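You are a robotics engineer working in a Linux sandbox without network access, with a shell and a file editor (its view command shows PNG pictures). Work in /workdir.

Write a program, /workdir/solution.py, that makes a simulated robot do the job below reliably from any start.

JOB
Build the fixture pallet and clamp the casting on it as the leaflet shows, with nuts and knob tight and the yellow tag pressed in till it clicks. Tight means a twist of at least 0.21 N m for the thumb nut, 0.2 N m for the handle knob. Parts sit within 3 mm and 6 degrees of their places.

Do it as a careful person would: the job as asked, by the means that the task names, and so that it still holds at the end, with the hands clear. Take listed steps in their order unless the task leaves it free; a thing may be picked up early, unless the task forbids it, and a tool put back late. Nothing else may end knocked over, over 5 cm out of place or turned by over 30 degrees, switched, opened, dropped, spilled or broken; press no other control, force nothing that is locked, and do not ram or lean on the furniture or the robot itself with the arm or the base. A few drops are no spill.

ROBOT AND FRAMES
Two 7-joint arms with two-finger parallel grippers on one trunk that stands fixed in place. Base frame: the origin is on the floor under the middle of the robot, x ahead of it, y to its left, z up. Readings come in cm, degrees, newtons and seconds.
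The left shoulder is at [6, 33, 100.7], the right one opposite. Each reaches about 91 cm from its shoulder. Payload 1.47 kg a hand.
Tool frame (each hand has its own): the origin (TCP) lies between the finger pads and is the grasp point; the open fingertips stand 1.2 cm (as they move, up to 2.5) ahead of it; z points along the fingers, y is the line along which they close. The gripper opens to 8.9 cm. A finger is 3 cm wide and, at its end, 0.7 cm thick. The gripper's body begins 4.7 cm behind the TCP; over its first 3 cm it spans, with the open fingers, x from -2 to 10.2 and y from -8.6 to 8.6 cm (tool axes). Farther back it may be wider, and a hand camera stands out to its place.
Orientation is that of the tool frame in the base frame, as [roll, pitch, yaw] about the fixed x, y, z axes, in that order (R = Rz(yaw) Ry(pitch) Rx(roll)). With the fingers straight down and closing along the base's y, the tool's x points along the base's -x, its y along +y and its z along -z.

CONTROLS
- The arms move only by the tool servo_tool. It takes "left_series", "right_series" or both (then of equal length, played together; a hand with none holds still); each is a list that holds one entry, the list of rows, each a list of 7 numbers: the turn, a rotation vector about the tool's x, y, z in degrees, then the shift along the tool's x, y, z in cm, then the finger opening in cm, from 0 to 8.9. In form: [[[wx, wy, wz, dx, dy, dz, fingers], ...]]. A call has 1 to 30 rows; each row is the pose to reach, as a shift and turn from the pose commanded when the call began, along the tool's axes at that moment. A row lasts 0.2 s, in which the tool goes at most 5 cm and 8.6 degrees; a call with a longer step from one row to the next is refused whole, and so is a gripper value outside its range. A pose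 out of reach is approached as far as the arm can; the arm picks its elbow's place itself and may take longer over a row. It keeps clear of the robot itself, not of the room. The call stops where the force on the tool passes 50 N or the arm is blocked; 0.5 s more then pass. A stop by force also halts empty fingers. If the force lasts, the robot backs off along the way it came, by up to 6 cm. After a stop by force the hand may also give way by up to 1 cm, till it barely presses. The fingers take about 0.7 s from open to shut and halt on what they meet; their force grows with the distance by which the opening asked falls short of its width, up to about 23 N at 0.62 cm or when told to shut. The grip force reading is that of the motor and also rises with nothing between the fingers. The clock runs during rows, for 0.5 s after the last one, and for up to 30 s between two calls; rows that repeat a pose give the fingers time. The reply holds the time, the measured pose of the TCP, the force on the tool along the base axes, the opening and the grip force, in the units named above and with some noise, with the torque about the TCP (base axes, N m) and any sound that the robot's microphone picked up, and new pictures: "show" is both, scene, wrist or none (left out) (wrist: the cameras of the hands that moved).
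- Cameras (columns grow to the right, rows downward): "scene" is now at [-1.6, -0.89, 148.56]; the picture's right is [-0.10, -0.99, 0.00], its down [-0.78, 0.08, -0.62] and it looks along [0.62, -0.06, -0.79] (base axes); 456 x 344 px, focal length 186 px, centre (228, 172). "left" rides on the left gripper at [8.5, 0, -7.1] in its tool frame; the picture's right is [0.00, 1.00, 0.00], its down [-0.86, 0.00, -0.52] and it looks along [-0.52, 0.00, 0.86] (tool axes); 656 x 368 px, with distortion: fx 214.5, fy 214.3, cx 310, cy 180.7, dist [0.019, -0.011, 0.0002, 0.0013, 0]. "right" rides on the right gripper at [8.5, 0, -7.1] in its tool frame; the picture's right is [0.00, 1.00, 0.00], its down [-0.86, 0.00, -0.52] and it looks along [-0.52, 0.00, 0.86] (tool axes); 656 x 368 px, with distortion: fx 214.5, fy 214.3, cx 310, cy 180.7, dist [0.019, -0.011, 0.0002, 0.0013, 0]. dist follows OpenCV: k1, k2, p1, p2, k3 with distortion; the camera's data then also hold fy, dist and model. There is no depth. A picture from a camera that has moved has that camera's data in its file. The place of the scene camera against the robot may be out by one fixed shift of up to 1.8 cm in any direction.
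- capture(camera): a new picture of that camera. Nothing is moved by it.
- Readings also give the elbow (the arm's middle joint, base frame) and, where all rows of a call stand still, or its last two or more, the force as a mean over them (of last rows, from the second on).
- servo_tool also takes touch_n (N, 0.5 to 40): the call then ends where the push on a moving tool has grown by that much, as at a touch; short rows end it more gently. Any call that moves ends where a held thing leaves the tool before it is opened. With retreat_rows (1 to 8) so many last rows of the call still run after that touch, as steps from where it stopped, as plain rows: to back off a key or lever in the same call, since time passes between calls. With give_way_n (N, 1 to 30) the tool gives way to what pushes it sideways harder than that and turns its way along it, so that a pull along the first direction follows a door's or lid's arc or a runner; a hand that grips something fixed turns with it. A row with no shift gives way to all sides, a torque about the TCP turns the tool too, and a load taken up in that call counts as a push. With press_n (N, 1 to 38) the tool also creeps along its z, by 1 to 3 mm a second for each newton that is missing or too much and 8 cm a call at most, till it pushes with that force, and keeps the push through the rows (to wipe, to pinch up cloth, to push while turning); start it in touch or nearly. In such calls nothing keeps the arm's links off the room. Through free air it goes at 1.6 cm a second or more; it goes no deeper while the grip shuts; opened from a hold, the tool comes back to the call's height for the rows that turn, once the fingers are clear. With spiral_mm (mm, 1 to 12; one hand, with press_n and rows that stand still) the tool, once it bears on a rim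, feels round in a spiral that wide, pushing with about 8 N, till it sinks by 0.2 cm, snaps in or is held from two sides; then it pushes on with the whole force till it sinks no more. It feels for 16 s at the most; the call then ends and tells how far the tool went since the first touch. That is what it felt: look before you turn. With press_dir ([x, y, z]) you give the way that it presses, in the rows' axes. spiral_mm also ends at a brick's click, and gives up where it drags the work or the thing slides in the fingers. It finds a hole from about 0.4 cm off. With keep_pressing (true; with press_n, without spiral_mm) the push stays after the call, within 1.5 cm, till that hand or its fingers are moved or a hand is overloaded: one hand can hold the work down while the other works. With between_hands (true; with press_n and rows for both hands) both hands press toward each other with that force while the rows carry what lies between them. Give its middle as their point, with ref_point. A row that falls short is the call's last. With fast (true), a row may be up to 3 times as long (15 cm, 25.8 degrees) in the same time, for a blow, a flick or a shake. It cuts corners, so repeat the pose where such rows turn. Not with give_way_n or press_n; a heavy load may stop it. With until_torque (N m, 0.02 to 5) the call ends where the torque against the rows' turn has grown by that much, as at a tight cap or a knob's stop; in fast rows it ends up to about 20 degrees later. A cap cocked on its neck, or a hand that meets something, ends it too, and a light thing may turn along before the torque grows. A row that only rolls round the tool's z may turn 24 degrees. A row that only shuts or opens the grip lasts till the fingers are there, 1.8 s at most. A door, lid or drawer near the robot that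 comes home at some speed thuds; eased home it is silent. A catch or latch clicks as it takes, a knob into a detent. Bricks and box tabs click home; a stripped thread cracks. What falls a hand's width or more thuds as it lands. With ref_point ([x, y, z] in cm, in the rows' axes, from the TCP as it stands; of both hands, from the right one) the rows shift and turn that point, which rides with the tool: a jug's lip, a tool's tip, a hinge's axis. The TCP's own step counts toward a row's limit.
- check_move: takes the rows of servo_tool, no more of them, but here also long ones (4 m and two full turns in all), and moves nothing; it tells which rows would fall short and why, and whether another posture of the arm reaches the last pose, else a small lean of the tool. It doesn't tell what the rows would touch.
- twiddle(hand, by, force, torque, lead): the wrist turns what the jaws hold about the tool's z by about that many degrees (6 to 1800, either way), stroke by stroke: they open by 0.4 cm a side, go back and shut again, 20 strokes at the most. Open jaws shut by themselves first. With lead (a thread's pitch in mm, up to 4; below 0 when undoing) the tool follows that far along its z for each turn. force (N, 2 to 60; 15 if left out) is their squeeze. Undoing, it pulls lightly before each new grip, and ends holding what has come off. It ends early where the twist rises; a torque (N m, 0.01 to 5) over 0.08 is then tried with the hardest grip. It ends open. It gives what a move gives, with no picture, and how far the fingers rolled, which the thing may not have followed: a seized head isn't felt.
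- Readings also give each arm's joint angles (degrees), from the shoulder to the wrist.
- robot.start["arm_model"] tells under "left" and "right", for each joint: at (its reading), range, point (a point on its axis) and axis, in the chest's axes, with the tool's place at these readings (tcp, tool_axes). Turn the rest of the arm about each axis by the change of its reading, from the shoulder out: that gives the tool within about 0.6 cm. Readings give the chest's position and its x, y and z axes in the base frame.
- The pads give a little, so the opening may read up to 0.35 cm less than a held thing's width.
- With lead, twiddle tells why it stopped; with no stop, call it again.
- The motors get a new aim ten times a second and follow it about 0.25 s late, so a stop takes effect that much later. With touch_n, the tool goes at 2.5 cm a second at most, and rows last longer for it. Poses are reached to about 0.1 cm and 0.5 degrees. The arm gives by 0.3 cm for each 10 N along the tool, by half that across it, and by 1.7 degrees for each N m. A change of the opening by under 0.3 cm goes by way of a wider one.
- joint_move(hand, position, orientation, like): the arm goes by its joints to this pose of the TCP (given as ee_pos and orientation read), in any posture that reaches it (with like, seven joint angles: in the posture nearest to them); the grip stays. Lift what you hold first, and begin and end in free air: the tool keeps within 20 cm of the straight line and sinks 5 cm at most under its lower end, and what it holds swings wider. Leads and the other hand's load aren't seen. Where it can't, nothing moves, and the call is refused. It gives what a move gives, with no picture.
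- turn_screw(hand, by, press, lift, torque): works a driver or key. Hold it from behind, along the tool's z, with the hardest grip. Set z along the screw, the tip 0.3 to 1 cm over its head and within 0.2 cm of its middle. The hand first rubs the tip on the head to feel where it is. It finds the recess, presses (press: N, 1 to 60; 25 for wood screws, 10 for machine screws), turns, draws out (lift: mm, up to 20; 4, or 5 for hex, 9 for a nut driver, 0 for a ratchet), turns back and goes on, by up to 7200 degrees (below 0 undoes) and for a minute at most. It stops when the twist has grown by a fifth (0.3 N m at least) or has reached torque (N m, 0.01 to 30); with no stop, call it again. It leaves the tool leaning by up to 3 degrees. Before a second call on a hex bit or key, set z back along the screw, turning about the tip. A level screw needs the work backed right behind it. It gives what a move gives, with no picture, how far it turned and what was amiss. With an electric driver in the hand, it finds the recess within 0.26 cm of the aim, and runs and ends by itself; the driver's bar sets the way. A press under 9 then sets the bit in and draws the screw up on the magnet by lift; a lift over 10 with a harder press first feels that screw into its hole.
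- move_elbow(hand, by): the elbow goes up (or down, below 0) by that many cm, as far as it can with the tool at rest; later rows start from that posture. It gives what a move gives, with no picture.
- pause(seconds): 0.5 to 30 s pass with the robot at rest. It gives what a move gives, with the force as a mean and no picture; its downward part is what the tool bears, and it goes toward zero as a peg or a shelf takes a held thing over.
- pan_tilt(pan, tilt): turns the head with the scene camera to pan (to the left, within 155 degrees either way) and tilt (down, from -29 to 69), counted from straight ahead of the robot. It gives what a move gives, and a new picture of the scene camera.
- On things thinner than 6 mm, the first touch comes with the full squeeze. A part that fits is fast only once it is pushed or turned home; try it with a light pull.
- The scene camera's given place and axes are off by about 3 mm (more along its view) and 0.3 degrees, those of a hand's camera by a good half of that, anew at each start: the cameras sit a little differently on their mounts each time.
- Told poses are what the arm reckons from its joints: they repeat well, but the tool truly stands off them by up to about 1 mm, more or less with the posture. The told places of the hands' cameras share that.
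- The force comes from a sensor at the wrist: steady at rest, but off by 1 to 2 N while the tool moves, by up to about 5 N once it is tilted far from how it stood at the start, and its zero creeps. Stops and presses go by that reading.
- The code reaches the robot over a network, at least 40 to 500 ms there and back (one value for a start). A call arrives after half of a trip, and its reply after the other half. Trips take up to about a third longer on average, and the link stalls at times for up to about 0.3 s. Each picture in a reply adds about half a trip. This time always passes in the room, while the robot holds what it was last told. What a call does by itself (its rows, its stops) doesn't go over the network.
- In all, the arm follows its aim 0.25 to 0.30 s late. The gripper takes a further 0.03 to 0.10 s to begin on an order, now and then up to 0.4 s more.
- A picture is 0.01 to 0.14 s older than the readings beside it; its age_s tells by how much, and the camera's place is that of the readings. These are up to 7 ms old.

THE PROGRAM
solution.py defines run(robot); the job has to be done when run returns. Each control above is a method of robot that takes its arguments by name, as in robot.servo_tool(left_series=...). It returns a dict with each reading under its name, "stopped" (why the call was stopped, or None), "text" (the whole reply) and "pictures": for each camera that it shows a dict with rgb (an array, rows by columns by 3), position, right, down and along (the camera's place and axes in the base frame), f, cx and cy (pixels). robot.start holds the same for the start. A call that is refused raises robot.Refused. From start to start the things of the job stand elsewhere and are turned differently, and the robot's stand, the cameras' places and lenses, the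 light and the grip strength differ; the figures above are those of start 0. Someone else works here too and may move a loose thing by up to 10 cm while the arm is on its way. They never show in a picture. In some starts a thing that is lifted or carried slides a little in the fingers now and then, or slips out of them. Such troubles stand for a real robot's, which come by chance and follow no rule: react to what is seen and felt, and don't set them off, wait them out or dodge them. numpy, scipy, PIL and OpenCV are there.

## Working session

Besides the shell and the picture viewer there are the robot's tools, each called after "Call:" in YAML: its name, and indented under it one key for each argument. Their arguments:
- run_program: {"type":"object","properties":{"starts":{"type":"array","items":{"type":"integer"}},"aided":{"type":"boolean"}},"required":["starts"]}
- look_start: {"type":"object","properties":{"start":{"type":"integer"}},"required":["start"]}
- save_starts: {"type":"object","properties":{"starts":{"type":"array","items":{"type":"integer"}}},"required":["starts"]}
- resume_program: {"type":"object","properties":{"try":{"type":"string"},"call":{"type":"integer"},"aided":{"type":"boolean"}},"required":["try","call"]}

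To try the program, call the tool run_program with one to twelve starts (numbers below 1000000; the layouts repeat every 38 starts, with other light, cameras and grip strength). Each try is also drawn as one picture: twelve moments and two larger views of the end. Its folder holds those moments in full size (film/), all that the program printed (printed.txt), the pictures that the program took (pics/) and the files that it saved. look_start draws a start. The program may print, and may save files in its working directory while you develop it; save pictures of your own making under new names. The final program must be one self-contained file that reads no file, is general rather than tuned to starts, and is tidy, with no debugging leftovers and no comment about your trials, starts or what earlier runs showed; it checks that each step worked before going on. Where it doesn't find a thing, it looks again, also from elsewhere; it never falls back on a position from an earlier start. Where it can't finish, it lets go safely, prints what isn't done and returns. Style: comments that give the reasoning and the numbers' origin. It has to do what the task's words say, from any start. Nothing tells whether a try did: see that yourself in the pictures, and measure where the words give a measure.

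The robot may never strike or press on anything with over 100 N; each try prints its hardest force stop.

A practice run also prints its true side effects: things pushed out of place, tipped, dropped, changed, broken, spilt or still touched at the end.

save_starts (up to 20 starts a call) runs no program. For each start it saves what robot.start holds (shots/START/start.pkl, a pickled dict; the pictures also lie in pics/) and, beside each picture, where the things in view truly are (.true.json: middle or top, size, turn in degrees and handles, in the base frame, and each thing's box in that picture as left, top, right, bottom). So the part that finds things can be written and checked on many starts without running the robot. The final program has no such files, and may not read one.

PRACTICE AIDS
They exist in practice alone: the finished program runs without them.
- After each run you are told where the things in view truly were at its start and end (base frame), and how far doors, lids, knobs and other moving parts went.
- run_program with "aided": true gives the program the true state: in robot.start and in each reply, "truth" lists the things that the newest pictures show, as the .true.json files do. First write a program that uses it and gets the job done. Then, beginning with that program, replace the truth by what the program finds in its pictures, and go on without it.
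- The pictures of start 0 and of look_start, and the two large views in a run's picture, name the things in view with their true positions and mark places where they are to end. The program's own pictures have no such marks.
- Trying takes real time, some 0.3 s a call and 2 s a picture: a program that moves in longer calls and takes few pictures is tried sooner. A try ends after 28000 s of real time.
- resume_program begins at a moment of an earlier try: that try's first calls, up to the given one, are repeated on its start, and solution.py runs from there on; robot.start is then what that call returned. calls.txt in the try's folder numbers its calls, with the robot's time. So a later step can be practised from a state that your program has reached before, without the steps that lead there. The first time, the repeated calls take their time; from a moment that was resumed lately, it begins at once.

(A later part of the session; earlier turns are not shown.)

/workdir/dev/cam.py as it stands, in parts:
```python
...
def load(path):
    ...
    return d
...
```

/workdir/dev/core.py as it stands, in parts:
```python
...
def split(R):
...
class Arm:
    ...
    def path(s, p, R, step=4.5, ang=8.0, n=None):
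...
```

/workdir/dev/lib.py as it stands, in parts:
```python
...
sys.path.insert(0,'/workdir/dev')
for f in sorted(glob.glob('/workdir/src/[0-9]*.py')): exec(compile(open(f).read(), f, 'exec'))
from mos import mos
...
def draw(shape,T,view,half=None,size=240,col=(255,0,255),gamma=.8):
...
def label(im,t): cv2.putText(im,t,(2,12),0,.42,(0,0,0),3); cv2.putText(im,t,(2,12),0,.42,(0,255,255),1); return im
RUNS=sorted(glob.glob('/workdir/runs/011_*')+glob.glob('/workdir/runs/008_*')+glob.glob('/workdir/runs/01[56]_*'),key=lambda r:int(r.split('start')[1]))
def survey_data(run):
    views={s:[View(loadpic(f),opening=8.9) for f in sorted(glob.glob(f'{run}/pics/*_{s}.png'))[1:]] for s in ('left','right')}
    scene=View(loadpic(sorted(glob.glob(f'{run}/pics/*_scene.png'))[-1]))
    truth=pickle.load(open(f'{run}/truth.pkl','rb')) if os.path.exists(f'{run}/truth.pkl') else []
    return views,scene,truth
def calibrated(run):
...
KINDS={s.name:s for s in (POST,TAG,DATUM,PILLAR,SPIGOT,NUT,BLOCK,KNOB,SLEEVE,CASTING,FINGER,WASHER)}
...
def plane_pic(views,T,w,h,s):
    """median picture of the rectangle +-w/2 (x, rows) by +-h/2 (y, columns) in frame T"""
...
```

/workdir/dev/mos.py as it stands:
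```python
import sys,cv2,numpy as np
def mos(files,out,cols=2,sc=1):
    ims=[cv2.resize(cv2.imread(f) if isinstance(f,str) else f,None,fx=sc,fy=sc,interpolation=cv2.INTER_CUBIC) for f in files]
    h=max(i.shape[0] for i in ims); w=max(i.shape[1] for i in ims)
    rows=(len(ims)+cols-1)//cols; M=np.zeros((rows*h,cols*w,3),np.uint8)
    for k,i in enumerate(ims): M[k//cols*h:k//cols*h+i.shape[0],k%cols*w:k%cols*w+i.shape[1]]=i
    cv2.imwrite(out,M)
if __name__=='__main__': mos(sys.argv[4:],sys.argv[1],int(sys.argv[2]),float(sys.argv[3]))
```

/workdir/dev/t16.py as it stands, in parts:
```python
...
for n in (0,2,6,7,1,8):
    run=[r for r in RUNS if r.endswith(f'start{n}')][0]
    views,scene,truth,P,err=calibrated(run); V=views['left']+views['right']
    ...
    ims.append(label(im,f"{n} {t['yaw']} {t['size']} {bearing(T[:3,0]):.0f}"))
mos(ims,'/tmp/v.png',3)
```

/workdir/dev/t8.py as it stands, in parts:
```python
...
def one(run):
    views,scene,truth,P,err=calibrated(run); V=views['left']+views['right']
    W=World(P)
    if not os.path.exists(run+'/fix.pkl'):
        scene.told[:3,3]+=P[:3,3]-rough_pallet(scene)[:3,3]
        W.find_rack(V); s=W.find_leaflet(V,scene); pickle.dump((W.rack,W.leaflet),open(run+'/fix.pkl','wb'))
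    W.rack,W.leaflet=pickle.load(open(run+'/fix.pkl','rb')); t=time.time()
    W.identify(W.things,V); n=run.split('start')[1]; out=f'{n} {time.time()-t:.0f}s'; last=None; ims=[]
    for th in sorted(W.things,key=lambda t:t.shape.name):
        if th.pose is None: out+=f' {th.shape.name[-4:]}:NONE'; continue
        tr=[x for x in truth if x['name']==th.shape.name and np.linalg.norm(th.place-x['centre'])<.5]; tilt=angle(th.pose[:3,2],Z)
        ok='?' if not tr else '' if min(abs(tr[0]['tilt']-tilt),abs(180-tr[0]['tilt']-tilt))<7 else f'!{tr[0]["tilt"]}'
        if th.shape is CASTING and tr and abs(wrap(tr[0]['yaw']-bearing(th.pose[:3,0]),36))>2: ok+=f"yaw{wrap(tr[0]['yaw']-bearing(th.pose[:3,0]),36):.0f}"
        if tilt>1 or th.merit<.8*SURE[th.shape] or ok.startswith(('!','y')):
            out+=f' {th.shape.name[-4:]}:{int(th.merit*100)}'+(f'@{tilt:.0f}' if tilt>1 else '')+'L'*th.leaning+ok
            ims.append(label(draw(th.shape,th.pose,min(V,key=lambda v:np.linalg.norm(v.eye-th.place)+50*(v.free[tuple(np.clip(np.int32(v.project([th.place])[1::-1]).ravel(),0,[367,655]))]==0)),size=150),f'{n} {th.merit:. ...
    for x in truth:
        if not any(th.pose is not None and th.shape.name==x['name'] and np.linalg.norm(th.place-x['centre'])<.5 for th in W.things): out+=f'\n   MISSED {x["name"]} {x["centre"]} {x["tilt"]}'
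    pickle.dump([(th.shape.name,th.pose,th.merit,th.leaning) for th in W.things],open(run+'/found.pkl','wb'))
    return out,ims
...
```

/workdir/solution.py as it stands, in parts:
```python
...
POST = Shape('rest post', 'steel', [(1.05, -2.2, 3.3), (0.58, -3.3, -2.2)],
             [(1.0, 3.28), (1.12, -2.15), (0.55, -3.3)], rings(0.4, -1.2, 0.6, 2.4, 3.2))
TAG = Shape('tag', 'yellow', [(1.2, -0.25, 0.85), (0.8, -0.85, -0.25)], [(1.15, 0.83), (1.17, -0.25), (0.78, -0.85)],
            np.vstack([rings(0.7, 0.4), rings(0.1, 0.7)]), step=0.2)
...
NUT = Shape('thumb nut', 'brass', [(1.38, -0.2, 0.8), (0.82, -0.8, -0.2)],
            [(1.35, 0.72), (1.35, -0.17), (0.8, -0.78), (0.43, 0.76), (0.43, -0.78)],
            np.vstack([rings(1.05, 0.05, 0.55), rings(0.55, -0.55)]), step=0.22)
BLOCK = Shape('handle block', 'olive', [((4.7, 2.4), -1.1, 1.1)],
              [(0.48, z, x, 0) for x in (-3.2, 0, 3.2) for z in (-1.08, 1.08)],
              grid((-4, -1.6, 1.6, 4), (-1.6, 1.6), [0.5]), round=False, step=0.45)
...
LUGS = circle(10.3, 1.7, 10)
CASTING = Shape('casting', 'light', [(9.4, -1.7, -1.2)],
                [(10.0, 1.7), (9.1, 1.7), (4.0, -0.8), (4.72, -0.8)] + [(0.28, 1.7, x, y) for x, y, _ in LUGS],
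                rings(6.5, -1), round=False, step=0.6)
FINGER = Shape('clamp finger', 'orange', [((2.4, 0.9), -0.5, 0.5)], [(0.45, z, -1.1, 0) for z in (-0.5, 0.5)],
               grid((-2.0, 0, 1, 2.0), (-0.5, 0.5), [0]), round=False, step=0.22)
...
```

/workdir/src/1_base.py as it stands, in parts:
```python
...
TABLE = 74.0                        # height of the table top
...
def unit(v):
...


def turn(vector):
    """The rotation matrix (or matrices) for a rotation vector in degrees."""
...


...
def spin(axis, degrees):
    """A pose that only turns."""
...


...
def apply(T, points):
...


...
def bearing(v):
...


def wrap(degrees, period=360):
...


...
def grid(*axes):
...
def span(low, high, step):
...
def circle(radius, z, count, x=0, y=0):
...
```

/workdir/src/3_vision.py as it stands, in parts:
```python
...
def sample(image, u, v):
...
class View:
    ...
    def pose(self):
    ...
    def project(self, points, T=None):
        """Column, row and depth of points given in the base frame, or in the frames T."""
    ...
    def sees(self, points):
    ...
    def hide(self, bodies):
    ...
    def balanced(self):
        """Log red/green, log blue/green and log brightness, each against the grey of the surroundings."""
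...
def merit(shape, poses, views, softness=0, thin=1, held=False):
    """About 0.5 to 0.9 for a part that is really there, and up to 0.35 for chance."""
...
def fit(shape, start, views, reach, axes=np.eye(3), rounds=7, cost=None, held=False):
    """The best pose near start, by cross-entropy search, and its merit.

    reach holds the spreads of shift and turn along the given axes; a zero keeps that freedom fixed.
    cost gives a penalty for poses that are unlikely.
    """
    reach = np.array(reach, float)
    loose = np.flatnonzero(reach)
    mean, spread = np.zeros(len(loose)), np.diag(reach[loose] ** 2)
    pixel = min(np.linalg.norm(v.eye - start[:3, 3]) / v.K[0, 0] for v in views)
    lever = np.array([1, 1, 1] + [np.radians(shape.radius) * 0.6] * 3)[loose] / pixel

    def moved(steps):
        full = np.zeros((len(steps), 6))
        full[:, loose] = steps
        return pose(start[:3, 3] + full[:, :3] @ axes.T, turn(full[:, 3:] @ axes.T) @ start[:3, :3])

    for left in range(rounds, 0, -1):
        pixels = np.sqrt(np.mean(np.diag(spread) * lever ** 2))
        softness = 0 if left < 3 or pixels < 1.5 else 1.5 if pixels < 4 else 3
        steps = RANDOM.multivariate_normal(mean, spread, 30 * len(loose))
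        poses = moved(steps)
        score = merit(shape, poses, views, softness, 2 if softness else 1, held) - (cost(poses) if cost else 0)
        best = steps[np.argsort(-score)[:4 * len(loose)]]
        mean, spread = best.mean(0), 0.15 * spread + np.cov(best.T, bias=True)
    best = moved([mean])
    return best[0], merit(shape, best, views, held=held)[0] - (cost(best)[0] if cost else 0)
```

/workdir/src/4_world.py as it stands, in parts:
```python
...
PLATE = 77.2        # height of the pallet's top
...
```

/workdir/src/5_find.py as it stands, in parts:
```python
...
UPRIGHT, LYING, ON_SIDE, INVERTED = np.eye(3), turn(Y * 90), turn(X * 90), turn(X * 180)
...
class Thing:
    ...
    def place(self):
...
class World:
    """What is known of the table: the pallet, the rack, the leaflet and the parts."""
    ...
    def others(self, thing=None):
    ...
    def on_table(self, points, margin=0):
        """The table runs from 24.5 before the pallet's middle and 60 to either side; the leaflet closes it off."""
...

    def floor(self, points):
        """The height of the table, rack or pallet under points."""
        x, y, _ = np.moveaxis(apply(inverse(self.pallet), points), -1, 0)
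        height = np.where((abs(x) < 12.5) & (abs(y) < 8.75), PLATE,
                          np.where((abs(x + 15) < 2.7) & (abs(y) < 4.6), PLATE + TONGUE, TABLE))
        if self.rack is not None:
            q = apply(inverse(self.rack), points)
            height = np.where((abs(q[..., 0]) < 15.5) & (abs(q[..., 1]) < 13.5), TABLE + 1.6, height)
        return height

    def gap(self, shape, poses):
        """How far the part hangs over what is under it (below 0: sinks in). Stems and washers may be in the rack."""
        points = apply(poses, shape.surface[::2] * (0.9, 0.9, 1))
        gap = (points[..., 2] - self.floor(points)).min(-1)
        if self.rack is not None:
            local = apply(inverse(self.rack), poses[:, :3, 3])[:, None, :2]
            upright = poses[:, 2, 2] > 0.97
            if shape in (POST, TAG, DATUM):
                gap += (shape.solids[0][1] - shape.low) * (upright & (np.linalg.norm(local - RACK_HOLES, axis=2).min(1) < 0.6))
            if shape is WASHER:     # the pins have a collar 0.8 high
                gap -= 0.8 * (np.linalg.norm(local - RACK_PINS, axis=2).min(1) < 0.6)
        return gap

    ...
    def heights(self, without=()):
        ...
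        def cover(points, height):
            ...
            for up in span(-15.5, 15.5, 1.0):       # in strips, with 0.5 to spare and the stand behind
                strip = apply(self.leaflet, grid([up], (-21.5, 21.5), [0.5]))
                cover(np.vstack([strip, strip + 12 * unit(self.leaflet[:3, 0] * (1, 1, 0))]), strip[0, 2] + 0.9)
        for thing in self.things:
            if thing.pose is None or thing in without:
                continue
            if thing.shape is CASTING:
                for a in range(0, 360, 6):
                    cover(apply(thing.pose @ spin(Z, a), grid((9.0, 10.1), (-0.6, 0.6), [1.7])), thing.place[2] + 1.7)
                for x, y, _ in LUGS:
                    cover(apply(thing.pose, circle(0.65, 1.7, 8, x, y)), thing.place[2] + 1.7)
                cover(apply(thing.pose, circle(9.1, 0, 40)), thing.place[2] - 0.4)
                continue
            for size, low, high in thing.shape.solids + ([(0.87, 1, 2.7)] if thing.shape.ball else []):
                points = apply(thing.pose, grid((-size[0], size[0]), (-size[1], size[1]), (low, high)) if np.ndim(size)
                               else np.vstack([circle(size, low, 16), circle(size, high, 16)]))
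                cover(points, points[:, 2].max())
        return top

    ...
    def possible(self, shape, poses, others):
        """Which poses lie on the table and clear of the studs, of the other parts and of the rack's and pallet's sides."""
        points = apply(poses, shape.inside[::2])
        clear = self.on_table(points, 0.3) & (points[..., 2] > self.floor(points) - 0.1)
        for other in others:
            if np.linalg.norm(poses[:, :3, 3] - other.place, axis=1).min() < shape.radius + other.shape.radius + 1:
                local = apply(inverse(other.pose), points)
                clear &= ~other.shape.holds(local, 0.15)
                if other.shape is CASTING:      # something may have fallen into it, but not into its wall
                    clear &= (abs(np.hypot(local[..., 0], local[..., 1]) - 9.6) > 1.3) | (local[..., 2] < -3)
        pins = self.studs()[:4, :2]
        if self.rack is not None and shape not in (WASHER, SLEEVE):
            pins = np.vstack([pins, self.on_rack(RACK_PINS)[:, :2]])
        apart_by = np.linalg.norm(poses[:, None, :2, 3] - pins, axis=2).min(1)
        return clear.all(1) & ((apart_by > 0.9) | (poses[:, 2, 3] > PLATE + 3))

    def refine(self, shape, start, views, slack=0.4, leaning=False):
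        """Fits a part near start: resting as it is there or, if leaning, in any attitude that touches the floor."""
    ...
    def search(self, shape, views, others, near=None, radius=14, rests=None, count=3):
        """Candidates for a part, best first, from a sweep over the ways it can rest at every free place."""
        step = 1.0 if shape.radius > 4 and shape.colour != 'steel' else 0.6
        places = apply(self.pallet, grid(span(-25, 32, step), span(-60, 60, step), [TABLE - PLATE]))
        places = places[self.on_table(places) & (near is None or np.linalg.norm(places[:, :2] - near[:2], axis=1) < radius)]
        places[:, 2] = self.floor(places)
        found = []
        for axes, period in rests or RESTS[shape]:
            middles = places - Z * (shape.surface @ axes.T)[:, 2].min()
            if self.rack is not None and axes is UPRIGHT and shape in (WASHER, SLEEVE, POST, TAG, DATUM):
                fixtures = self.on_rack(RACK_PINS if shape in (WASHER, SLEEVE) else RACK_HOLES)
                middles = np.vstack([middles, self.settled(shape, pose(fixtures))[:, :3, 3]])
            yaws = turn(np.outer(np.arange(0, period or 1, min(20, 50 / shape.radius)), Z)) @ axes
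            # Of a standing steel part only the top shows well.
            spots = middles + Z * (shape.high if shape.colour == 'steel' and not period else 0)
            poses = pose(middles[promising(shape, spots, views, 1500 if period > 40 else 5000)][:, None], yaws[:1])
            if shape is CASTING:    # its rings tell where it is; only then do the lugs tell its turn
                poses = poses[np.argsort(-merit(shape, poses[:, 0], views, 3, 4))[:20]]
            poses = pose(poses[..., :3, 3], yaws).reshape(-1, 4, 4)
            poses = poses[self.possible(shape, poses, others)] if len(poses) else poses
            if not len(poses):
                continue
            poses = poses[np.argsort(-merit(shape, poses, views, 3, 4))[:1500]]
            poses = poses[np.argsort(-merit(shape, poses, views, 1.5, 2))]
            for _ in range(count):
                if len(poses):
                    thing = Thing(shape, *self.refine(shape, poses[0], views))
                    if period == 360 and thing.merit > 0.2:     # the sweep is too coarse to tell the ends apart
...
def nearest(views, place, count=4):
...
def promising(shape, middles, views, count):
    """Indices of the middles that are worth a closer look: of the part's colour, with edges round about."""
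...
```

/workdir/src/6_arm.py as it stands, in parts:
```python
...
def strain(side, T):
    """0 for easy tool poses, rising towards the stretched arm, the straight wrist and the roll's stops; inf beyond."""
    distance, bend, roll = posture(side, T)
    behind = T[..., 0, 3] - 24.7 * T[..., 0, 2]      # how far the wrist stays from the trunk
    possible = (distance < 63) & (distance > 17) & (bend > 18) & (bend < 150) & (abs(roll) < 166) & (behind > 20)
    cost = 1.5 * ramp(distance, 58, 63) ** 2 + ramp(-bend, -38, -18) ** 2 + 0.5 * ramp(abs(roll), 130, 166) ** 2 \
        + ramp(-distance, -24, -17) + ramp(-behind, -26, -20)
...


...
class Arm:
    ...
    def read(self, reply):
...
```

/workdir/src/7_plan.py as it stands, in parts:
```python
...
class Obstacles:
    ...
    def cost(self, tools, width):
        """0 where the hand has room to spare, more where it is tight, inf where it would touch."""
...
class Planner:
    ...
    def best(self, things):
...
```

```bash
cd /workdir && python - <<'E'
import glob,re,collections
S=collections.defaultdict(list)
for f in sorted(glob.glob('runs/01[34]_*/notes.txt')):
    for l in open(f):
        m=re.search(r'snap\d+ (.*?) seated (\S+) \[(.*?)\] (\S+)',l)
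        if m: S[m[1]].append(f"{int(float(m[2])*100)}"+(f"({float(m[3].split()[2]):.1f})" if abs(float(m[3].split()[2]))>.25 else '')+(f"y{float(m[4]):.0f}" if float(m[4])>1 else ''))
for k,v in S.items(): print(k,' '.join(v))
E
python - <<'E'
import re
p='/workdir/src/4_world.py'; s=open(p).read()
s=s.replace('''    def floor(self, points):
        """The height of the table, rack or pallet under points."""
''','''    def floor(self, points, shape=None):
        """The height of the table, rack, pallet or casting that a part of that shape would rest on at points."""
''')
s=s.replace('''TABLE + 1.6, height)
        return height
''','''TABLE + 1.6, height)
        casting = self.things[-1]
        if casting.pose is not None and shape is not CASTING:
            inside = np.linalg.norm(points[..., :2] - casting.place[:2], axis=-1) < 9.1
            height = np.where(inside, casting.place[2] - 1.2, height)
        return height
''')
s=s.replace('''        points = apply(poses, shape.surface[::2] * (0.9, 0.9, 1))
        gap = (points[..., 2] - self.floor(points)).min(-1)
''','''        inner = apply(poses, shape.surface * (0.9, 0.9, 1))     # a hair's overlap with an edge bears nothing
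        gap = (apply(poses, shape.surface)[..., 2] - self.floor(inner, shape)).min(-1)
''')
s=s.replace('''                cover(apply(thing.pose, circle(9.1, 0, 40)), thing.place[2] - 0.4)
''','''                cover(apply(thing.pose, circle(9.1, 0, 40)), thing.place[2] - 1.2)
                cover(apply(thing.pose, circle(4.75, 0, 24)), thing.place[2] - 0.8)
''')
s=s.replace('''                    cover(apply(thing.pose @ spin(Z, a), grid((9.0, 10.1), (-0.6, 0.6), [1.7])), thing.place[2] + 1.7)
''','''                    for inner, height in ((9.0, 1.7), (8.0, -0.4)):     # the wall thickens towards the floor
                        cover(apply(thing.pose @ spin(Z, a), grid((inner, 10.1), (-0.6, 0.6), [0])), thing.place[2] + height)
''')
s=s.replace('''        clear = self.on_table(points, 0.3) & (points[..., 2] > self.floor(points) - 0.1)''','''        clear = self.on_table(points, 0.3) & (points[..., 2] > self.floor(points, shape) - 0.1)''')
s=s.replace('''        places[:, 2] = self.floor(places)
        found = []''','''        places[:, 2] = self.floor(places, shape)
        found = []''')
s=s.replace('''            if shape is CASTING:    # its rings tell where it is; only then do the lugs tell its turn
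                poses = poses[np.argsort(-merit(shape, poses[:, 0], views, 3, 4))[:20]]
            poses = pose(poses[..., :3, 3], yaws).reshape(-1, 4, 4)
''','''            poses = poses.reshape(-1, 4, 4)
''')
s=s.replace('''            yaws = turn(np.outer(np.arange(0, period or 1, min(20, 50 / shape.radius)), Z)) @ axes
''','''            yaws = turn(np.outer(np.arange(0, period if period > 40 else 1, min(20, 50 / shape.radius)), Z)) @ axes
''')
s=s.replace("5000)][:, None], yaws[:1])","5000)][:, None], yaws)")
open(p,'w').write(s)
p='/workdir/src/3_vision.py'; s=open(p).read()
s=s.replace('''    best = moved([mean])
    return best[0], merit(shape, best, views, held=held)[0] - (cost(best)[0] if cost else 0)
''','''    best = moved([mean])
    if shape in (CASTING, FINGER) and reach[5]:
        best[0] = (by_lugs if shape is CASTING else by_hole)(best[0], views)
    return best[0], merit(shape, best, views, held=held)[0] - (cost(best)[0] if cost else 0)


def by_lugs(T, views):
    """The casting's pose, turned so that the lugs' dark holes lie amid their bright rims; its outline hardly tells."""
    poses, score = T @ spin(Z, np.arange(-18, 18, 0.5)), 0
    points = (LUGS[:, None] + np.vstack([[0, 0, 0], circle(0.42, 0, 6)])).reshape(-1, 3)
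    for view in views:
        u, v, _ = view.project(points, poses)
        light, free = (sample(image, u, v).reshape(len(poses), -1, 7) for image in (view.balanced()[..., 2], view.open))
        score += (np.clip(light[..., 1:].mean(2) - light[..., 0], -0.3, 0.6) * free.min(2)).sum(1)
    return poses[np.argmax(score)]


def by_hole(T, views):
    """The clamp finger's pose, turned end for end if its face is clearly less even where the hole should not be."""
    poses, uneven = T @ spin(Z, [0, 180]), np.zeros(2)
    for view in views:
        facing = unit(view.eye - T[:3, 3]) @ T[:3, 2]
        u, v, depth = view.project(np.vstack([circle(r, 0.5 * np.sign(facing), 8, -1.1) for r in (0.1, 0.35, 0.6)]), poses)
        uneven += sample(view.balanced(), u, v).std(1).sum(1) * sample(view.open, u, v).min() * facing ** 2 / depth.mean()
    return poses[int(uneven[1] > 1.15 * uneven[0])]
''')
open(p,'w').write(s)
p='/workdir/dev/t8.py'; s=open(p).read()
s=s.replace("        if tilt>1 or th.merit","        if th.shape is FINGER and tr and abs(wrap(tr[0]['yaw']-bearing(th.pose[:3,0])))>4: ok+=f\"yaw{wrap(tr[0]['yaw']-bearing(th.pose[:3,0])):.0f}\"\n        if tilt>1 or th.merit")
open(p,'w').write(s)
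E
cd dev; time python t8.py 2>&1 | tee /tmp/t8.out
```

```text
rest post 59 67 41 50 77 74(0.3) 48 60 79 70 65 60 48 75 64 76(0.6) 62 57 49 81 69 76(0.4) 55
tag 56(0.3) 69 81(0.5) 82 45 76(0.4) 81 81(0.5) 82 67(0.3) 75
datum ball 57 69(-0.3) 61(-0.3)
centre pillar 71 87(0.3) 82 60 73 88(0.3) 83 52 75(0.4) 75
locating spigot 79 83 82 78 83 83 83
thumb nut 65 60 59 71 68 71 69
handle block 85 89(-0.3) 93 85(-0.3) 94 81 86
handle knob 56 65 70
clamp sleeve 73(0.6) 70 66 74(0.6) 79 79 56(0.4) 65 85 72(0.6) 57 71(0.3) 49(4.7) 18(5.4)
casting 100 98
clamp finger 50 60 35(1.8) 23y3 -41(1.7)y8 -51(-1.8)y2 45(0.6)y9 49y9 67 16(-0.9) 19(-0.3)y2
clamp washer 67 69 79(0.3) 56 37(-0.5) 35(-0.7) 52 55 5 4(1.5)
0 12s  nut:72@30L  nut:48@90  nut:44@64L
1 9s nger:63@90
2 9s nger:69@157L
3 13s nger:59@27L  nut:43@90?
4 12s  nut:33@63L
5 10s post:61@90 post:47@90
6 7s
7 14s
8 14s llar:69@89L post:40@90
9 11s llar:78@90 nger:59@28L
10 12s post:26@180?
   MISSED rest post [83.1, -44.9, 77.3] 0
11 12s llar:87@90 post:71@90 post:47@90
12 10s  nut:54@46L  nut:38@90
13 7s ting:37?
   MISSED casting [65.2, 27.5, 75.7] 0
   MISSED data tag [60.6, -12.7, 74.9] 0
   MISSED pallet plate [65.3, 1.0, 81.9] 0
14 7s
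15 11s  nut:50@64L
16 11s
17 11s post:52@90
18 13s nger:63@26L!0
19 14s post:32? tag:39@180?
   MISSED rest post [78.9, 2.5, 77.3] 0
   MISSED pallet plate [60.4, 16.0, 81.9] 0
   MISSED data tag [41.9, -18.3, 75.1] 59
20 11s post:45@90? post:27?
   MISSED rest post [75.7, -32.5, 77.3] 0
   MISSED rest post [74.2, -28.1, 77.3] 0
21 16s post:49@90?
   MISSED rest post [68.8, -4.2, 75.1] 91
22 14s post:39@90?  nut:41@90
   MISSED rest post [60.2, -36.5, 75.1] 91
23 11s nger:74@26L post:59@90 post:54@90
24 10s llar:67@90L post:39@90
25 10s
26 10s nger:NONE
   MISSED clamp finger [45.1, -19.3, 74.5] 0
   MISSED pallet plate [65.3, 6.0, 81.9] 0
27 11s
28 12s llar:79@90
   MISSED data tag [40.6, -32.2, 74.9] 0
   MISSED pallet plate [60.3, 1.0, 81.9] 0
29 14s llar:74@90  nut:46@90?
30 9s
   MISSED data tag [53.6, -47.9, 74.9] 0
31 12s nger:44  nut:50@180
   MISSED pallet plate [60.4, 1.0, 81.9] 0
32 11s nger:49  nut:43@57L
33 13s  nut:70@15L!0
34 13s
35 13s  nut:72@24L
36 15s
37 11s post:39@90?
   MISSED rest post [53.4, -40.8, 75.1] 91
real	4m22.223s
user	8m12.934s
sys	0m10.336s
```

```bash
cd /workdir/dev && sed -i "s/    truth=pickle.load(open(f'{run}\/truth.pkl','rb')) if os.path.exists(f'{run}\/truth.pkl') else \[\]/&\n    truth=[dict(t,name=t['name'].replace('data ','')) for t in truth if 'pallet' not in t['name']]/" lib.py && cat > t17.py <<'E'
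"""overview of layouts from above with found things, rack and leaflet"""
from lib import *
ims=[]
for n in sys.argv[1:]:
    run=[r for r in RUNS if r.endswith(f'start{n}')][0]
    views,scene,truth,P,err=calibrated(run); V=views['left']+views['right']
    rack,leaf=pickle.load(open(run+'/fix.pkl','rb')); s=6
    F=pose((P[0,3]+5,P[1,3],74.5)); im=plane_pic(V,F,64,124,s)
    def px(p): q=np.asarray(p)[:2]-F[:2,3]; return int((62-q[1])*s),int((32-q[0])*s)
    for nm,T,m,l in pickle.load(open(run+'/found.pkl','rb')):
        if T is not None: cv2.circle(im,px(T[:3,3]),3,(255,0,255),-1); cv2.putText(im,nm.split()[-1][:4],px(T[:3,3]),0,.35,(255,0,255))
    for t in truth: cv2.circle(im,px(t['centre']),7,(0,255,0),1)
    cv2.polylines(im,[np.int32([px(p) for p in apply(rack,[(15.5,13.5,0),(15.5,-13.5,0),(-15.5,-13.5,0),(-15.5,13.5,0)])])],True,(0,255,255))
    cv2.polylines(im,[np.int32([px(p) for p in apply(leaf,[(15.5,21,0),(15.5,-21,0),(-15.5,-21,0),(-15.5,21,0)])])],True,(0,0,255))
    ims.append(label(im,f'{n} P={P[:3,3]}'))
mos(ims,'/tmp/v.png',2)
E
python t17.py 10 13 19 20 26 37
```

```text
(no output)
```

View /tmp/v.png

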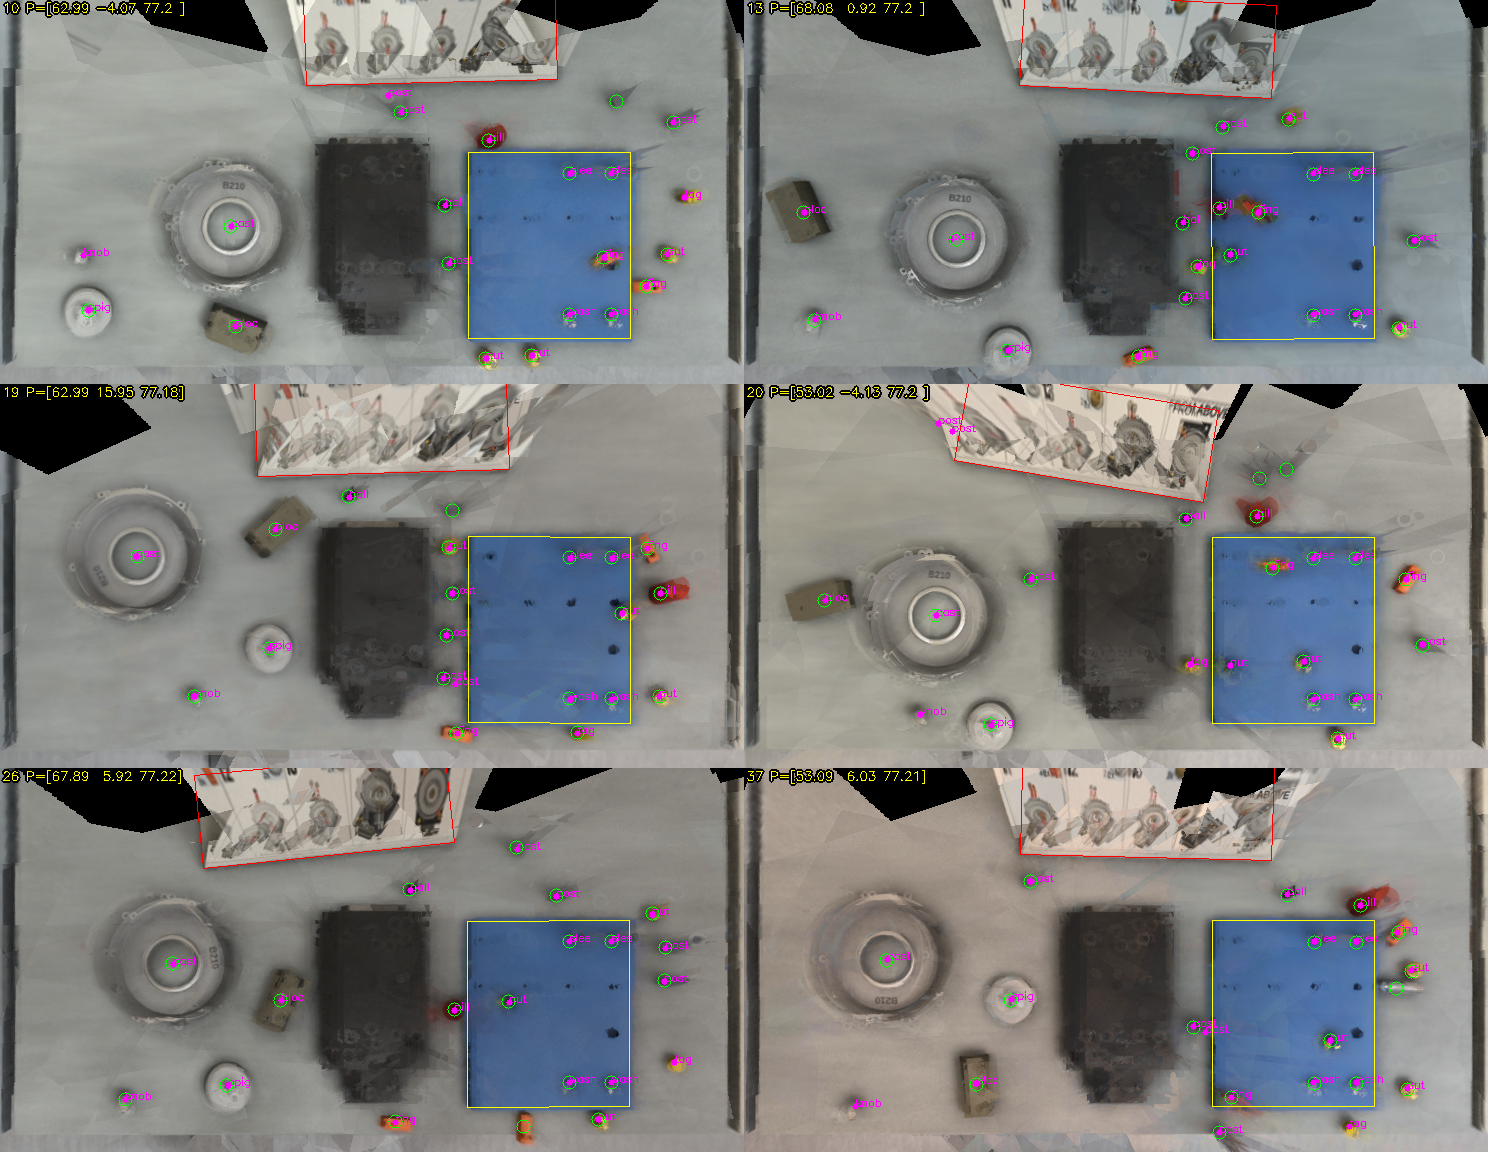

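```bash
cd /workdir/dev && cat > t18.py <<'E'
from lib import *
cv2.setNumThreads(1)
ims=[]
for n,name,c in ((10,'rest post',(83.1,-44.9)),(19,'rest post',(78.9,2.5)),(20,'rest post',(75.7,-32.5)),(20,'rest post',(74.2,-28.1)),(37,'rest post',(53.4,-40.8)),(21,'rest post',(68.8,-4.2)),(22,'rest post',(60.2,-36.5)),(26,'clamp finger',(45.1,-19.3)),(19,'tag',(41.9,-18.3)),(13,'casting',(65.2,27.5))):
    run=[r for r in RUNS if r.endswith(f'start{n}')][0]
    views,scene,truth,P,err=calibrated(run); V=views['left']+views['right']
    W=World(P); W.rack,W.leaflet=pickle.load(open(run+'/fix.pkl','rb'))
    for th,(nm,T,m,l) in zip(W.things,pickle.load(open(run+'/found.pkl','rb'))):
        th.pose,th.merit,th.leaning=(T if T is not None and m>.46 and np.linalg.norm(T[:2,3]-c)>2 else None),m,l
    t=min([t for t in truth if t['name']==name],key=lambda t:np.linalg.norm(np.array(t['centre'][:2])-c)); sh=KINDS[name]
    W.hide(V,W.others())
    if t['tilt']>80: cands=[pose(t['centre'],turn(Z*y)@LYING) for y in range(0,360,10)]
    elif t['tilt']>10: cands=[pose(t['centre'],turn(Z*y)@turn(Y*s)) for y in range(0,360,10) for s in (t['tilt'],180-t['tilt'])]
    else: cands=[pose(t['centre'],turn(Z*t['yaw']))]
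    cands=np.array(cands); T=cands[merit(sh,cands,nearest(V,np.array(t['centre'])),1.5).argmax()]
    T2,m=W.refine(sh,T,V,.2,t['tilt'] in range(10,80))
    vs=[v for v in V if v.sees(T[:3,3])[0]]
    spots=T[None,:3,3]+Z*(sh.high if sh is POST and t['tilt']<5 else 0)
    places=apply(P,grid(span(-25,32,.6),span(-60,60,.6),[0])); places[:,2]=spots[0,2]; places=np.vstack([spots,places[W.on_table(places)]])
    pr=list(promising(sh,places,V,50000))
    print(n,name,t['centre'],t['tilt'],'fit',T2[:3,3],f'{m:.2f}','views',len(vs),'possible',W.possible(sh,T2[None],W.others()),'rank',pr.index(0) if 0 in pr else None,
      'soft3',merit(sh,T2[None],V,3,4),'1.5',merit(sh,T2[None],V,1.5,2),'each',[round(float(merit(sh,T2[None],[v])[0]),2) for v in nearest(V,T[:3,3],6)])
    for v in (nearest(V,T[:3,3],3)+V[:3])[:3]: ims.append(label(draw(sh,T2,v,size=160),f'{n}'))
mos(ims,'/tmp/v.png',9)
E
python t18.py
```

```text
10 rest post [83.1, -44.9, 77.3] 0 fit [ 83.06 -44.96  77.3 ] 0.67 views 5 possible [ True] rank 7143 soft3 [0.62] 1.5 [0.65] each [0.54, 0.39, 0.75, 0.66, 0.49]
19 rest post [78.9, 2.5, 77.3] 0 fit [78.87  2.46 77.3 ] 0.54 views 5 possible [ True] rank 7520 soft3 [0.58] 1.5 [0.56] each [0.42, 0.55, 0.52, 0.43, 0.35]
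20 rest post [75.7, -32.5, 77.3] 0 fit [ 75.68 -32.59  77.3 ] 0.56 views 4 possible [ True] rank 9900 soft3 [0.53] 1.5 [0.53] each [0.33, 0.73, 0.43, 0.42]
20 rest post [74.2, -28.1, 77.3] 0 fit [ 74.18 -28.24  77.3 ] 0.50 views 3 possible [ True] rank 10669 soft3 [0.49] 1.5 [0.49] each [0.41, 0.34, 0.58]
37 rest post [53.4, -40.8, 75.1] 91 fit [ 53.44 -40.86  74.95] 0.24 views 5 possible [ True] rank 30 soft3 [0.28] 1.5 [0.22] each [0.01, 0.14, 0.33, 0.08, -0.12]
21 rest post [68.8, -4.2, 75.1] 91 fit [68.97 -4.08 74.95] 0.49 views 7 possible [ True] rank 741 soft3 [0.52] 1.5 [0.4] each [0.54, 0.31, 0.31, 0.44, -0.01, 0.09]
22 rest post [60.2, -36.5, 75.1] 91 fit [ 60.26 -36.5   74.95] 0.42 views 5 possible [ True] rank 771 soft3 [0.5] 1.5 [0.4] each [0.21, 0.32, 0.56, 0.19, -0.09]
26 clamp finger [45.1, -19.3, 74.5] 0 fit [ 44.97 -19.42  74.5 ] 0.69 views 11 possible [False] rank 13 soft3 [0.67] 1.5 [0.62] each [0.56, 0.69, 0.59, 0.61, 0.58, 0.46]
19 tag [41.9, -18.3, 75.1] 59 fit [ 41.86 -18.38  75.01] 0.48 views 10 possible [ True] rank 1 soft3 [0.57] 1.5 [0.53] each [0.41, 0.38, 0.4, 0.37, 0.54, 0.31]
13 casting [65.2, 27.5, 75.7] 0 fit [65.23 27.42 75.7 ] 1.14 views 7 possible [ True] rank 0 soft3 [1.04] 1.5 [0.94] each [1.15, 1.14, 1.11, 1.08, 1.11, 0.78]
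```

View /tmp/v.png

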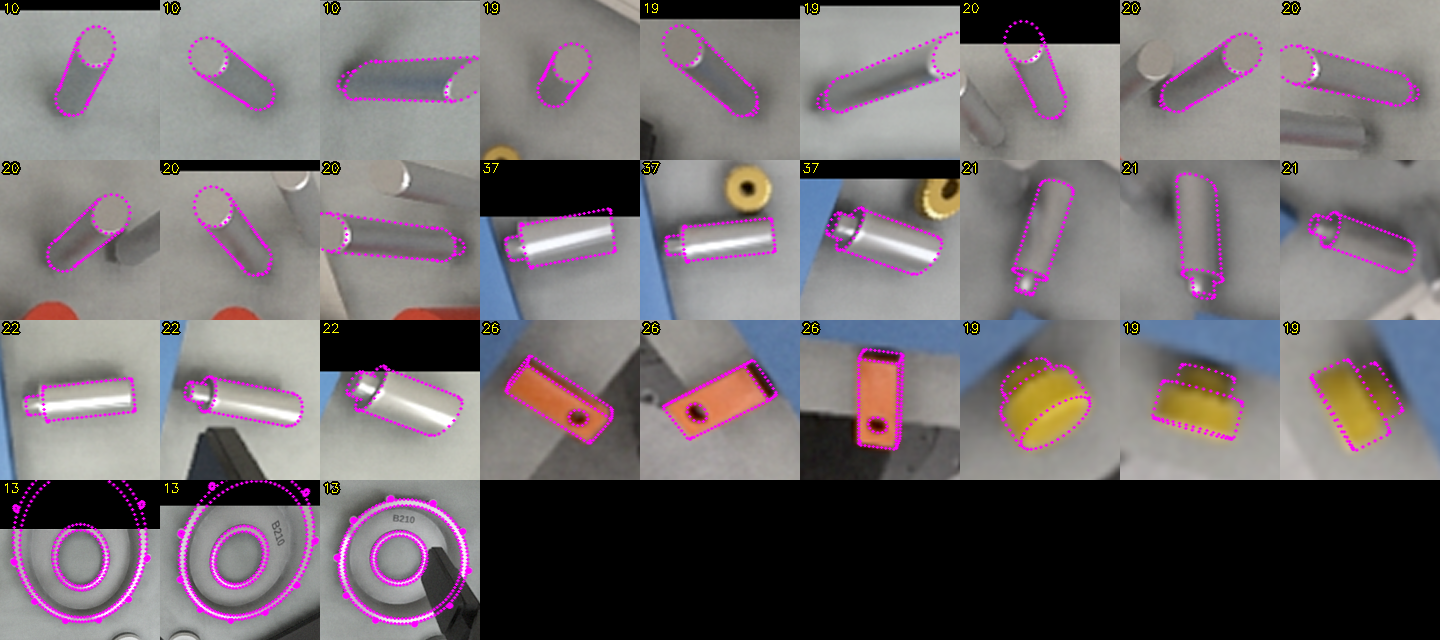

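```bash
cd /workdir/dev && sed -n '/def gap/,/return gap/p' ../src/4_world.py | head -8; python - <<'E'
from lib import *
for run in RUNS:
    f=run+'/truth.pkl'
    if os.path.exists(f):
        o=[f"{t['name'].split()[-1]} {t['tilt']} z{t['centre'][2]}" for t in pickle.load(open(f,'rb')) if t['tilt']>1]
        if o: print(run.split('start')[1],'; '.join(sorted(set(o))),end=' | ')
print([t for t in pickle.load(open(RUNS[13]+'/truth.pkl','rb')) if 'tag' in t['name'] or 'nut' in t['name'] or 'knob' in t['name'] or 'datum' in t['name']])
E
```

```text
0 nut 32 z75.1; nut 62 z75.3; nut 90 z75.4 | 1 finger 90 z74.9 | 2 finger 21 z75.4 | 3 finger 24 z75.3 | 4 nut 62 z75.3 | 5 post 91 z75.1 | 8 pillar 90 z75.8; post 91 z75.1 | 9 finger 28 z75.6; pillar 90 z75.7 | 11 pillar 90 z75.7; post 91 z75.1 | 12 nut 46 z75.2; nut 90 z75.4 | 15 nut 64 z75.3 | 17 post 91 z75.1 | 19 tag 59 z75.1 | 21 post 91 z75.1 | 22 nut 90 z75.4; post 91 z75.1 | 23 finger 180 z74.5; finger 24 z75.4; post 91 z75.1 | 24 pillar 90 z75.7; post 91 z75.1 | 28 pillar 90 z75.7 | 29 pillar 90 z75.8 | 31 nut 180 z74.8 | 32 nut 62 z75.3 | 33 finger 180 z74.5 | 35 nut 27 z75.1 | 36 nut 180 z74.8 | 37 post 91 z75.1 | [{'name': 'datum ball', 'centre': [67.9, -10.2, 76.7], 'size': [1.8, 1.8, 5.4], 'yaw': 1.0, 'tilt': 0, 'foot_top_z': [74.0, 79.3]}, {'name': 'thumb nut', 'centre': [50.4, -46.2, 74.8], 'size': [2.8, 2.8, 1.6], 'yaw': 99.0, 'tilt': 0, 'foot_top_z': [74.0, 75.6]}, {'name': 'thumb nut', 'centre': [85.2, -27.9, 74.8], 'size': [2.8, 2.8, 1.6], 'yaw': -71.0, 'tilt': 0, 'foot_top_z': [74.0, 75.6]}, {'name': 'thumb nut', 'centre': [62.5, -18.1, 76.4], 'size': [2.8, 2.8, 1.6], 'yaw': 97.0, 'tilt': 0, 'foot_top_z': [75.6, 77.2]}, {'name': 'handle knob', 'centre': [51.7, 51.1, 75.5], 'size': [2.7, 2.7, 3.1], 'yaw':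 113.0, 'tilt': 0, 'foot_top_z': [74.0, 77.1]}, {'name': 'data tag', 'centre': [60.6, -12.7, 74.9], 'size': [2.4, 2.4, 1.8], 'yaw': 167.0, 'tilt': 0, 'foot_top_z': [74.0, 75.8]}]
```

```bash
cd /workdir && cat > dev/rep.py <<'E'
import glob
def rep(old,new):
    hits=[(f,open(f).read()) for f in sorted(glob.glob('/workdir/src/[0-9]*.py')) if old in open(f).read()]
    assert len(hits)==1 and hits[0][1].count(old)==1, ('NO UNIQUE MATCH',len(hits),old[:80])
    open(hits[0][0],'w').write(hits[0][1].replace(old,new))
E
cd dev && python - <<'E'
from rep import rep
rep('''    def floor(self, points):
        """The height of the table, rack or pallet under points."""
''','''    def floor(self, points, shape=None):
        """The height of the table, rack, pallet or casting that a part of that shape would rest on at points."""
''')
rep('''TABLE + 1.6, height)
        return height
''','''TABLE + 1.6, height)
        casting = self.things[-1]
        if casting.pose is not None and shape is not CASTING:
            inside = np.linalg.norm(points[..., :2] - casting.place[:2], axis=-1) < 9.1
            height = np.where(inside, casting.place[2] - 1.2, height)
        return height
''')
rep('''        points = apply(poses, shape.surface[::2] * (0.9, 0.9, 1))
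        gap = (points[..., 2] - self.floor(points)).min(-1)
''','''        inner = apply(poses, shape.surface * (0.9, 0.9, 1))     # a hair's overlap with an edge bears nothing
        gap = (apply(poses, shape.surface)[..., 2] - self.floor(inner, shape)).min(-1)
''')
rep('''                cover(apply(thing.pose, circle(9.1, 0, 40)), thing.place[2] - 0.4)
''','''                cover(apply(thing.pose, circle(9.1, 0, 40)), thing.place[2] - 1.2)
                cover(apply(thing.pose, circle(4.75, 0, 24)), thing.place[2] - 0.8)
''')
rep('''                    cover(apply(thing.pose @ spin(Z, a), grid((9.0, 10.1), (-0.6, 0.6), [1.7])), thing.place[2] + 1.7)
''','''                    for inner, height in ((9.0, 1.7), (8.0, -0.4)):     # the wall thickens towards the floor
                        cover(apply(thing.pose @ spin(Z, a), grid((inner, 10.1), (-0.6, 0.6), [0])), thing.place[2] + height)
''')
rep('''        clear = self.on_table(points, 0.3) & (points[..., 2] > self.floor(points) - 0.1)''',
    '''        clear = self.on_table(poses[:, None, :3, 3]) & (points[..., 2] > self.floor(points, shape) - 0.1)''')
rep('''        step = 1.0 if shape.radius > 4 and shape.colour != 'steel' else 0.6
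        places = apply(self.pallet, grid(span(-25, 32, step), span(-60, 60, step), [TABLE - PLATE]))''',
'''        step = 1.0 if shape is BLOCK else 0.6
        places = apply(self.pallet, grid(span(-25, 32, step), span(-60, 60, step), [TABLE - PLATE]))''')
rep('''        places[:, 2] = self.floor(places)
        found = []''','''        places[:, 2] = self.floor(places, shape)
        found = []''')
rep('''            yaws = turn(np.outer(np.arange(0, period or 1, min(20, 50 / shape.radius)), Z)) @ axes
            # Of a standing steel part only the top shows well.
            spots = middles + Z * (shape.high if shape.colour == 'steel' and not period else 0)
            poses = pose(middles[promising(shape, spots, views, 1500 if period > 40 else 5000)][:, None], yaws[:1])
            if shape is CASTING:    # its rings tell where it is; only then do the lugs tell its turn
                poses = poses[np.argsort(-merit(shape, poses[:, 0], views, 3, 4))[:20]]
            poses = pose(poses[..., :3, 3], yaws).reshape(-1, 4, 4)
''','''            yaws = np.arange(0, period, min(20, 50 / shape.radius)) if period and shape is not CASTING else [0]
            # Where every turn has to be tried, only the likelier places can be afforded.
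            middles = middles[promising(shape, middles, views, 2000 if len(yaws) > 1 else None)]
            poses = pose(middles[:, None], turn(np.outer(yaws, Z)) @ axes).reshape(-1, 4, 4)
''')
rep('''    if shape.radius > 4.2 and shape.colour == 'light':
        return np.flatnonzero(sums[2] > 0.5)
''','''    if count is None and shape.colour in ('light', 'steel'):       # they have the table's colour
        return np.flatnonzero(sums[2] > 0.5)
''')
rep('''    TAG: [(UPRIGHT, 0), (INVERTED, 0), (LYING, 360)],''','''    TAG: [(UPRIGHT, 0), (INVERTED, 0), (LYING, 360), (PROPPED, 360)],''')
rep('''    NUT: [(UPRIGHT, 0), (LYING, 360), (INVERTED, 0)],''','''    NUT: [(UPRIGHT, 0), (LYING, 360), (INVERTED, 0), (PROPPED, 360)],''')
rep('''turn(X * 90), turn(X * 180)
''','''turn(X * 90), turn(X * 180)
PROPPED = turn(Y * 61)      # a nut or the tag on the rims of both its head and its stem
''')
E
grep -c by_lugs ../src/3_vision.py; time python t8.py 2>&1 | tee /tmp/t8.out
```

```text
2
0 17s  nut:72@28L  nut:50@61  nut:49@90
1 11s nger:63@90
2 13s nger:69@23L
3 21s nger:59@27L  nut:43@90?
4 16s  nut:37@61
5 17s post:56@90 post:49@90
6 10s
7 17s
8 18s llar:73@90 post:43@90?
   MISSED rest post [58.3, -46.6, 75.1] 91
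9 12s llar:82@90 nger:59@152L
10 12s
11 19s llar:87@90 post:77@90 post:50@90
12 13s  nut:54@46L  nut:46@90
13 9s
14 11s
15 17s  nut:51@61
16 13s
17 14s post:55@90
18 16s nger:62@162L!0
19 17s tag:43@56L
20 12s
21 20s post:54@90
22 18s post:40@90?  nut:42@90
   MISSED rest post [60.2, -36.5, 75.1] 91
23 12s nger:74@154L post:68@90 post:55@90
24 14s llar:73@90 post:42@90
25 9s
26 10s
27 11s
28 12s llar:80@90
29 13s llar:82@90  nut:47@90?
30 9s
31 12s nger:44  nut:50@180
32 11s nger:49  nut:46@61
33 12s  nut:69@18L!0
34 13s
   MISSED handle block [48.6, 25.7, 75.1] 0
35 12s  nut:72@24L
36 14s
37 11s post:29@90
real	4m31.684s
user	8m37.490s
sys	0m8.686s
```

```bash
cd /workdir/dev && cat > t19.py <<'E'
from lib import *
ims=[]
for a in sys.argv[1:]:
    n,name=a.split(':'); run=[r for r in RUNS if r.endswith(f'start{n}')][0]
    views,scene,truth,P,err=calibrated(run); V=views['left']+views['right']
    for nm,T,m,l in pickle.load(open(run+'/found.pkl','rb')):
        if name in nm and (abs(T[2,2])<.99 or name=='block'):
            t=min([t for t in truth if t['name']==nm],key=lambda t:np.linalg.norm(t['centre']-T[:3,3]))
            print(n,nm,T[:3,3],f'{m:.2f}',T[:3,2],bearing(T[:3,0]),t['centre'],t['tilt'],t['yaw'])
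            for v in nearest(V,T[:3,3],3): ims.append(label(draw(KINDS[nm],T,v,size=200),n))
mos(ims,'/tmp/v.png',6)
E
python t19.py 8:post 22:post 18:finger 33:nut 34:block 37:post
```

```text
8 rest post [84.04 31.29 75.05] 0.44 [-0.89 -0.46  0.  ] -152.91862802827907 [76.5, -5.3, 77.3] 0 -58.0
22 rest post [ 60.79 -36.35  75.05] 0.40 [-0.05 -1.    0.  ] -92.87549204664002 [60.2, -36.5, 75.1] 91 -180.0
18 clamp finger [ 42.   -34.28  74.63] 0.62 [-0.3   0.01 -0.95] -91.83160646114193 [42.2, -34.4, 74.5] 0 -93.0
33 thumb nut [ 67.03 -33.39  75.14] 0.69 [-0.24 -0.2   0.95] -112.43466370383577 [67.1, -33.6, 74.8] 0 -148.0
34 handle block [48.85 26.43 75.1 ] 0.54 [0. 0. 1.] 77.16967945487524 [48.6, 25.7, 75.1] 0 -102.0
37 rest post [ 53.84 -40.83  75.05] 0.29 [ 0.05 -1.    0.  ] -86.91013105179545 [53.4, -40.8, 75.1] 91 -3.0
```

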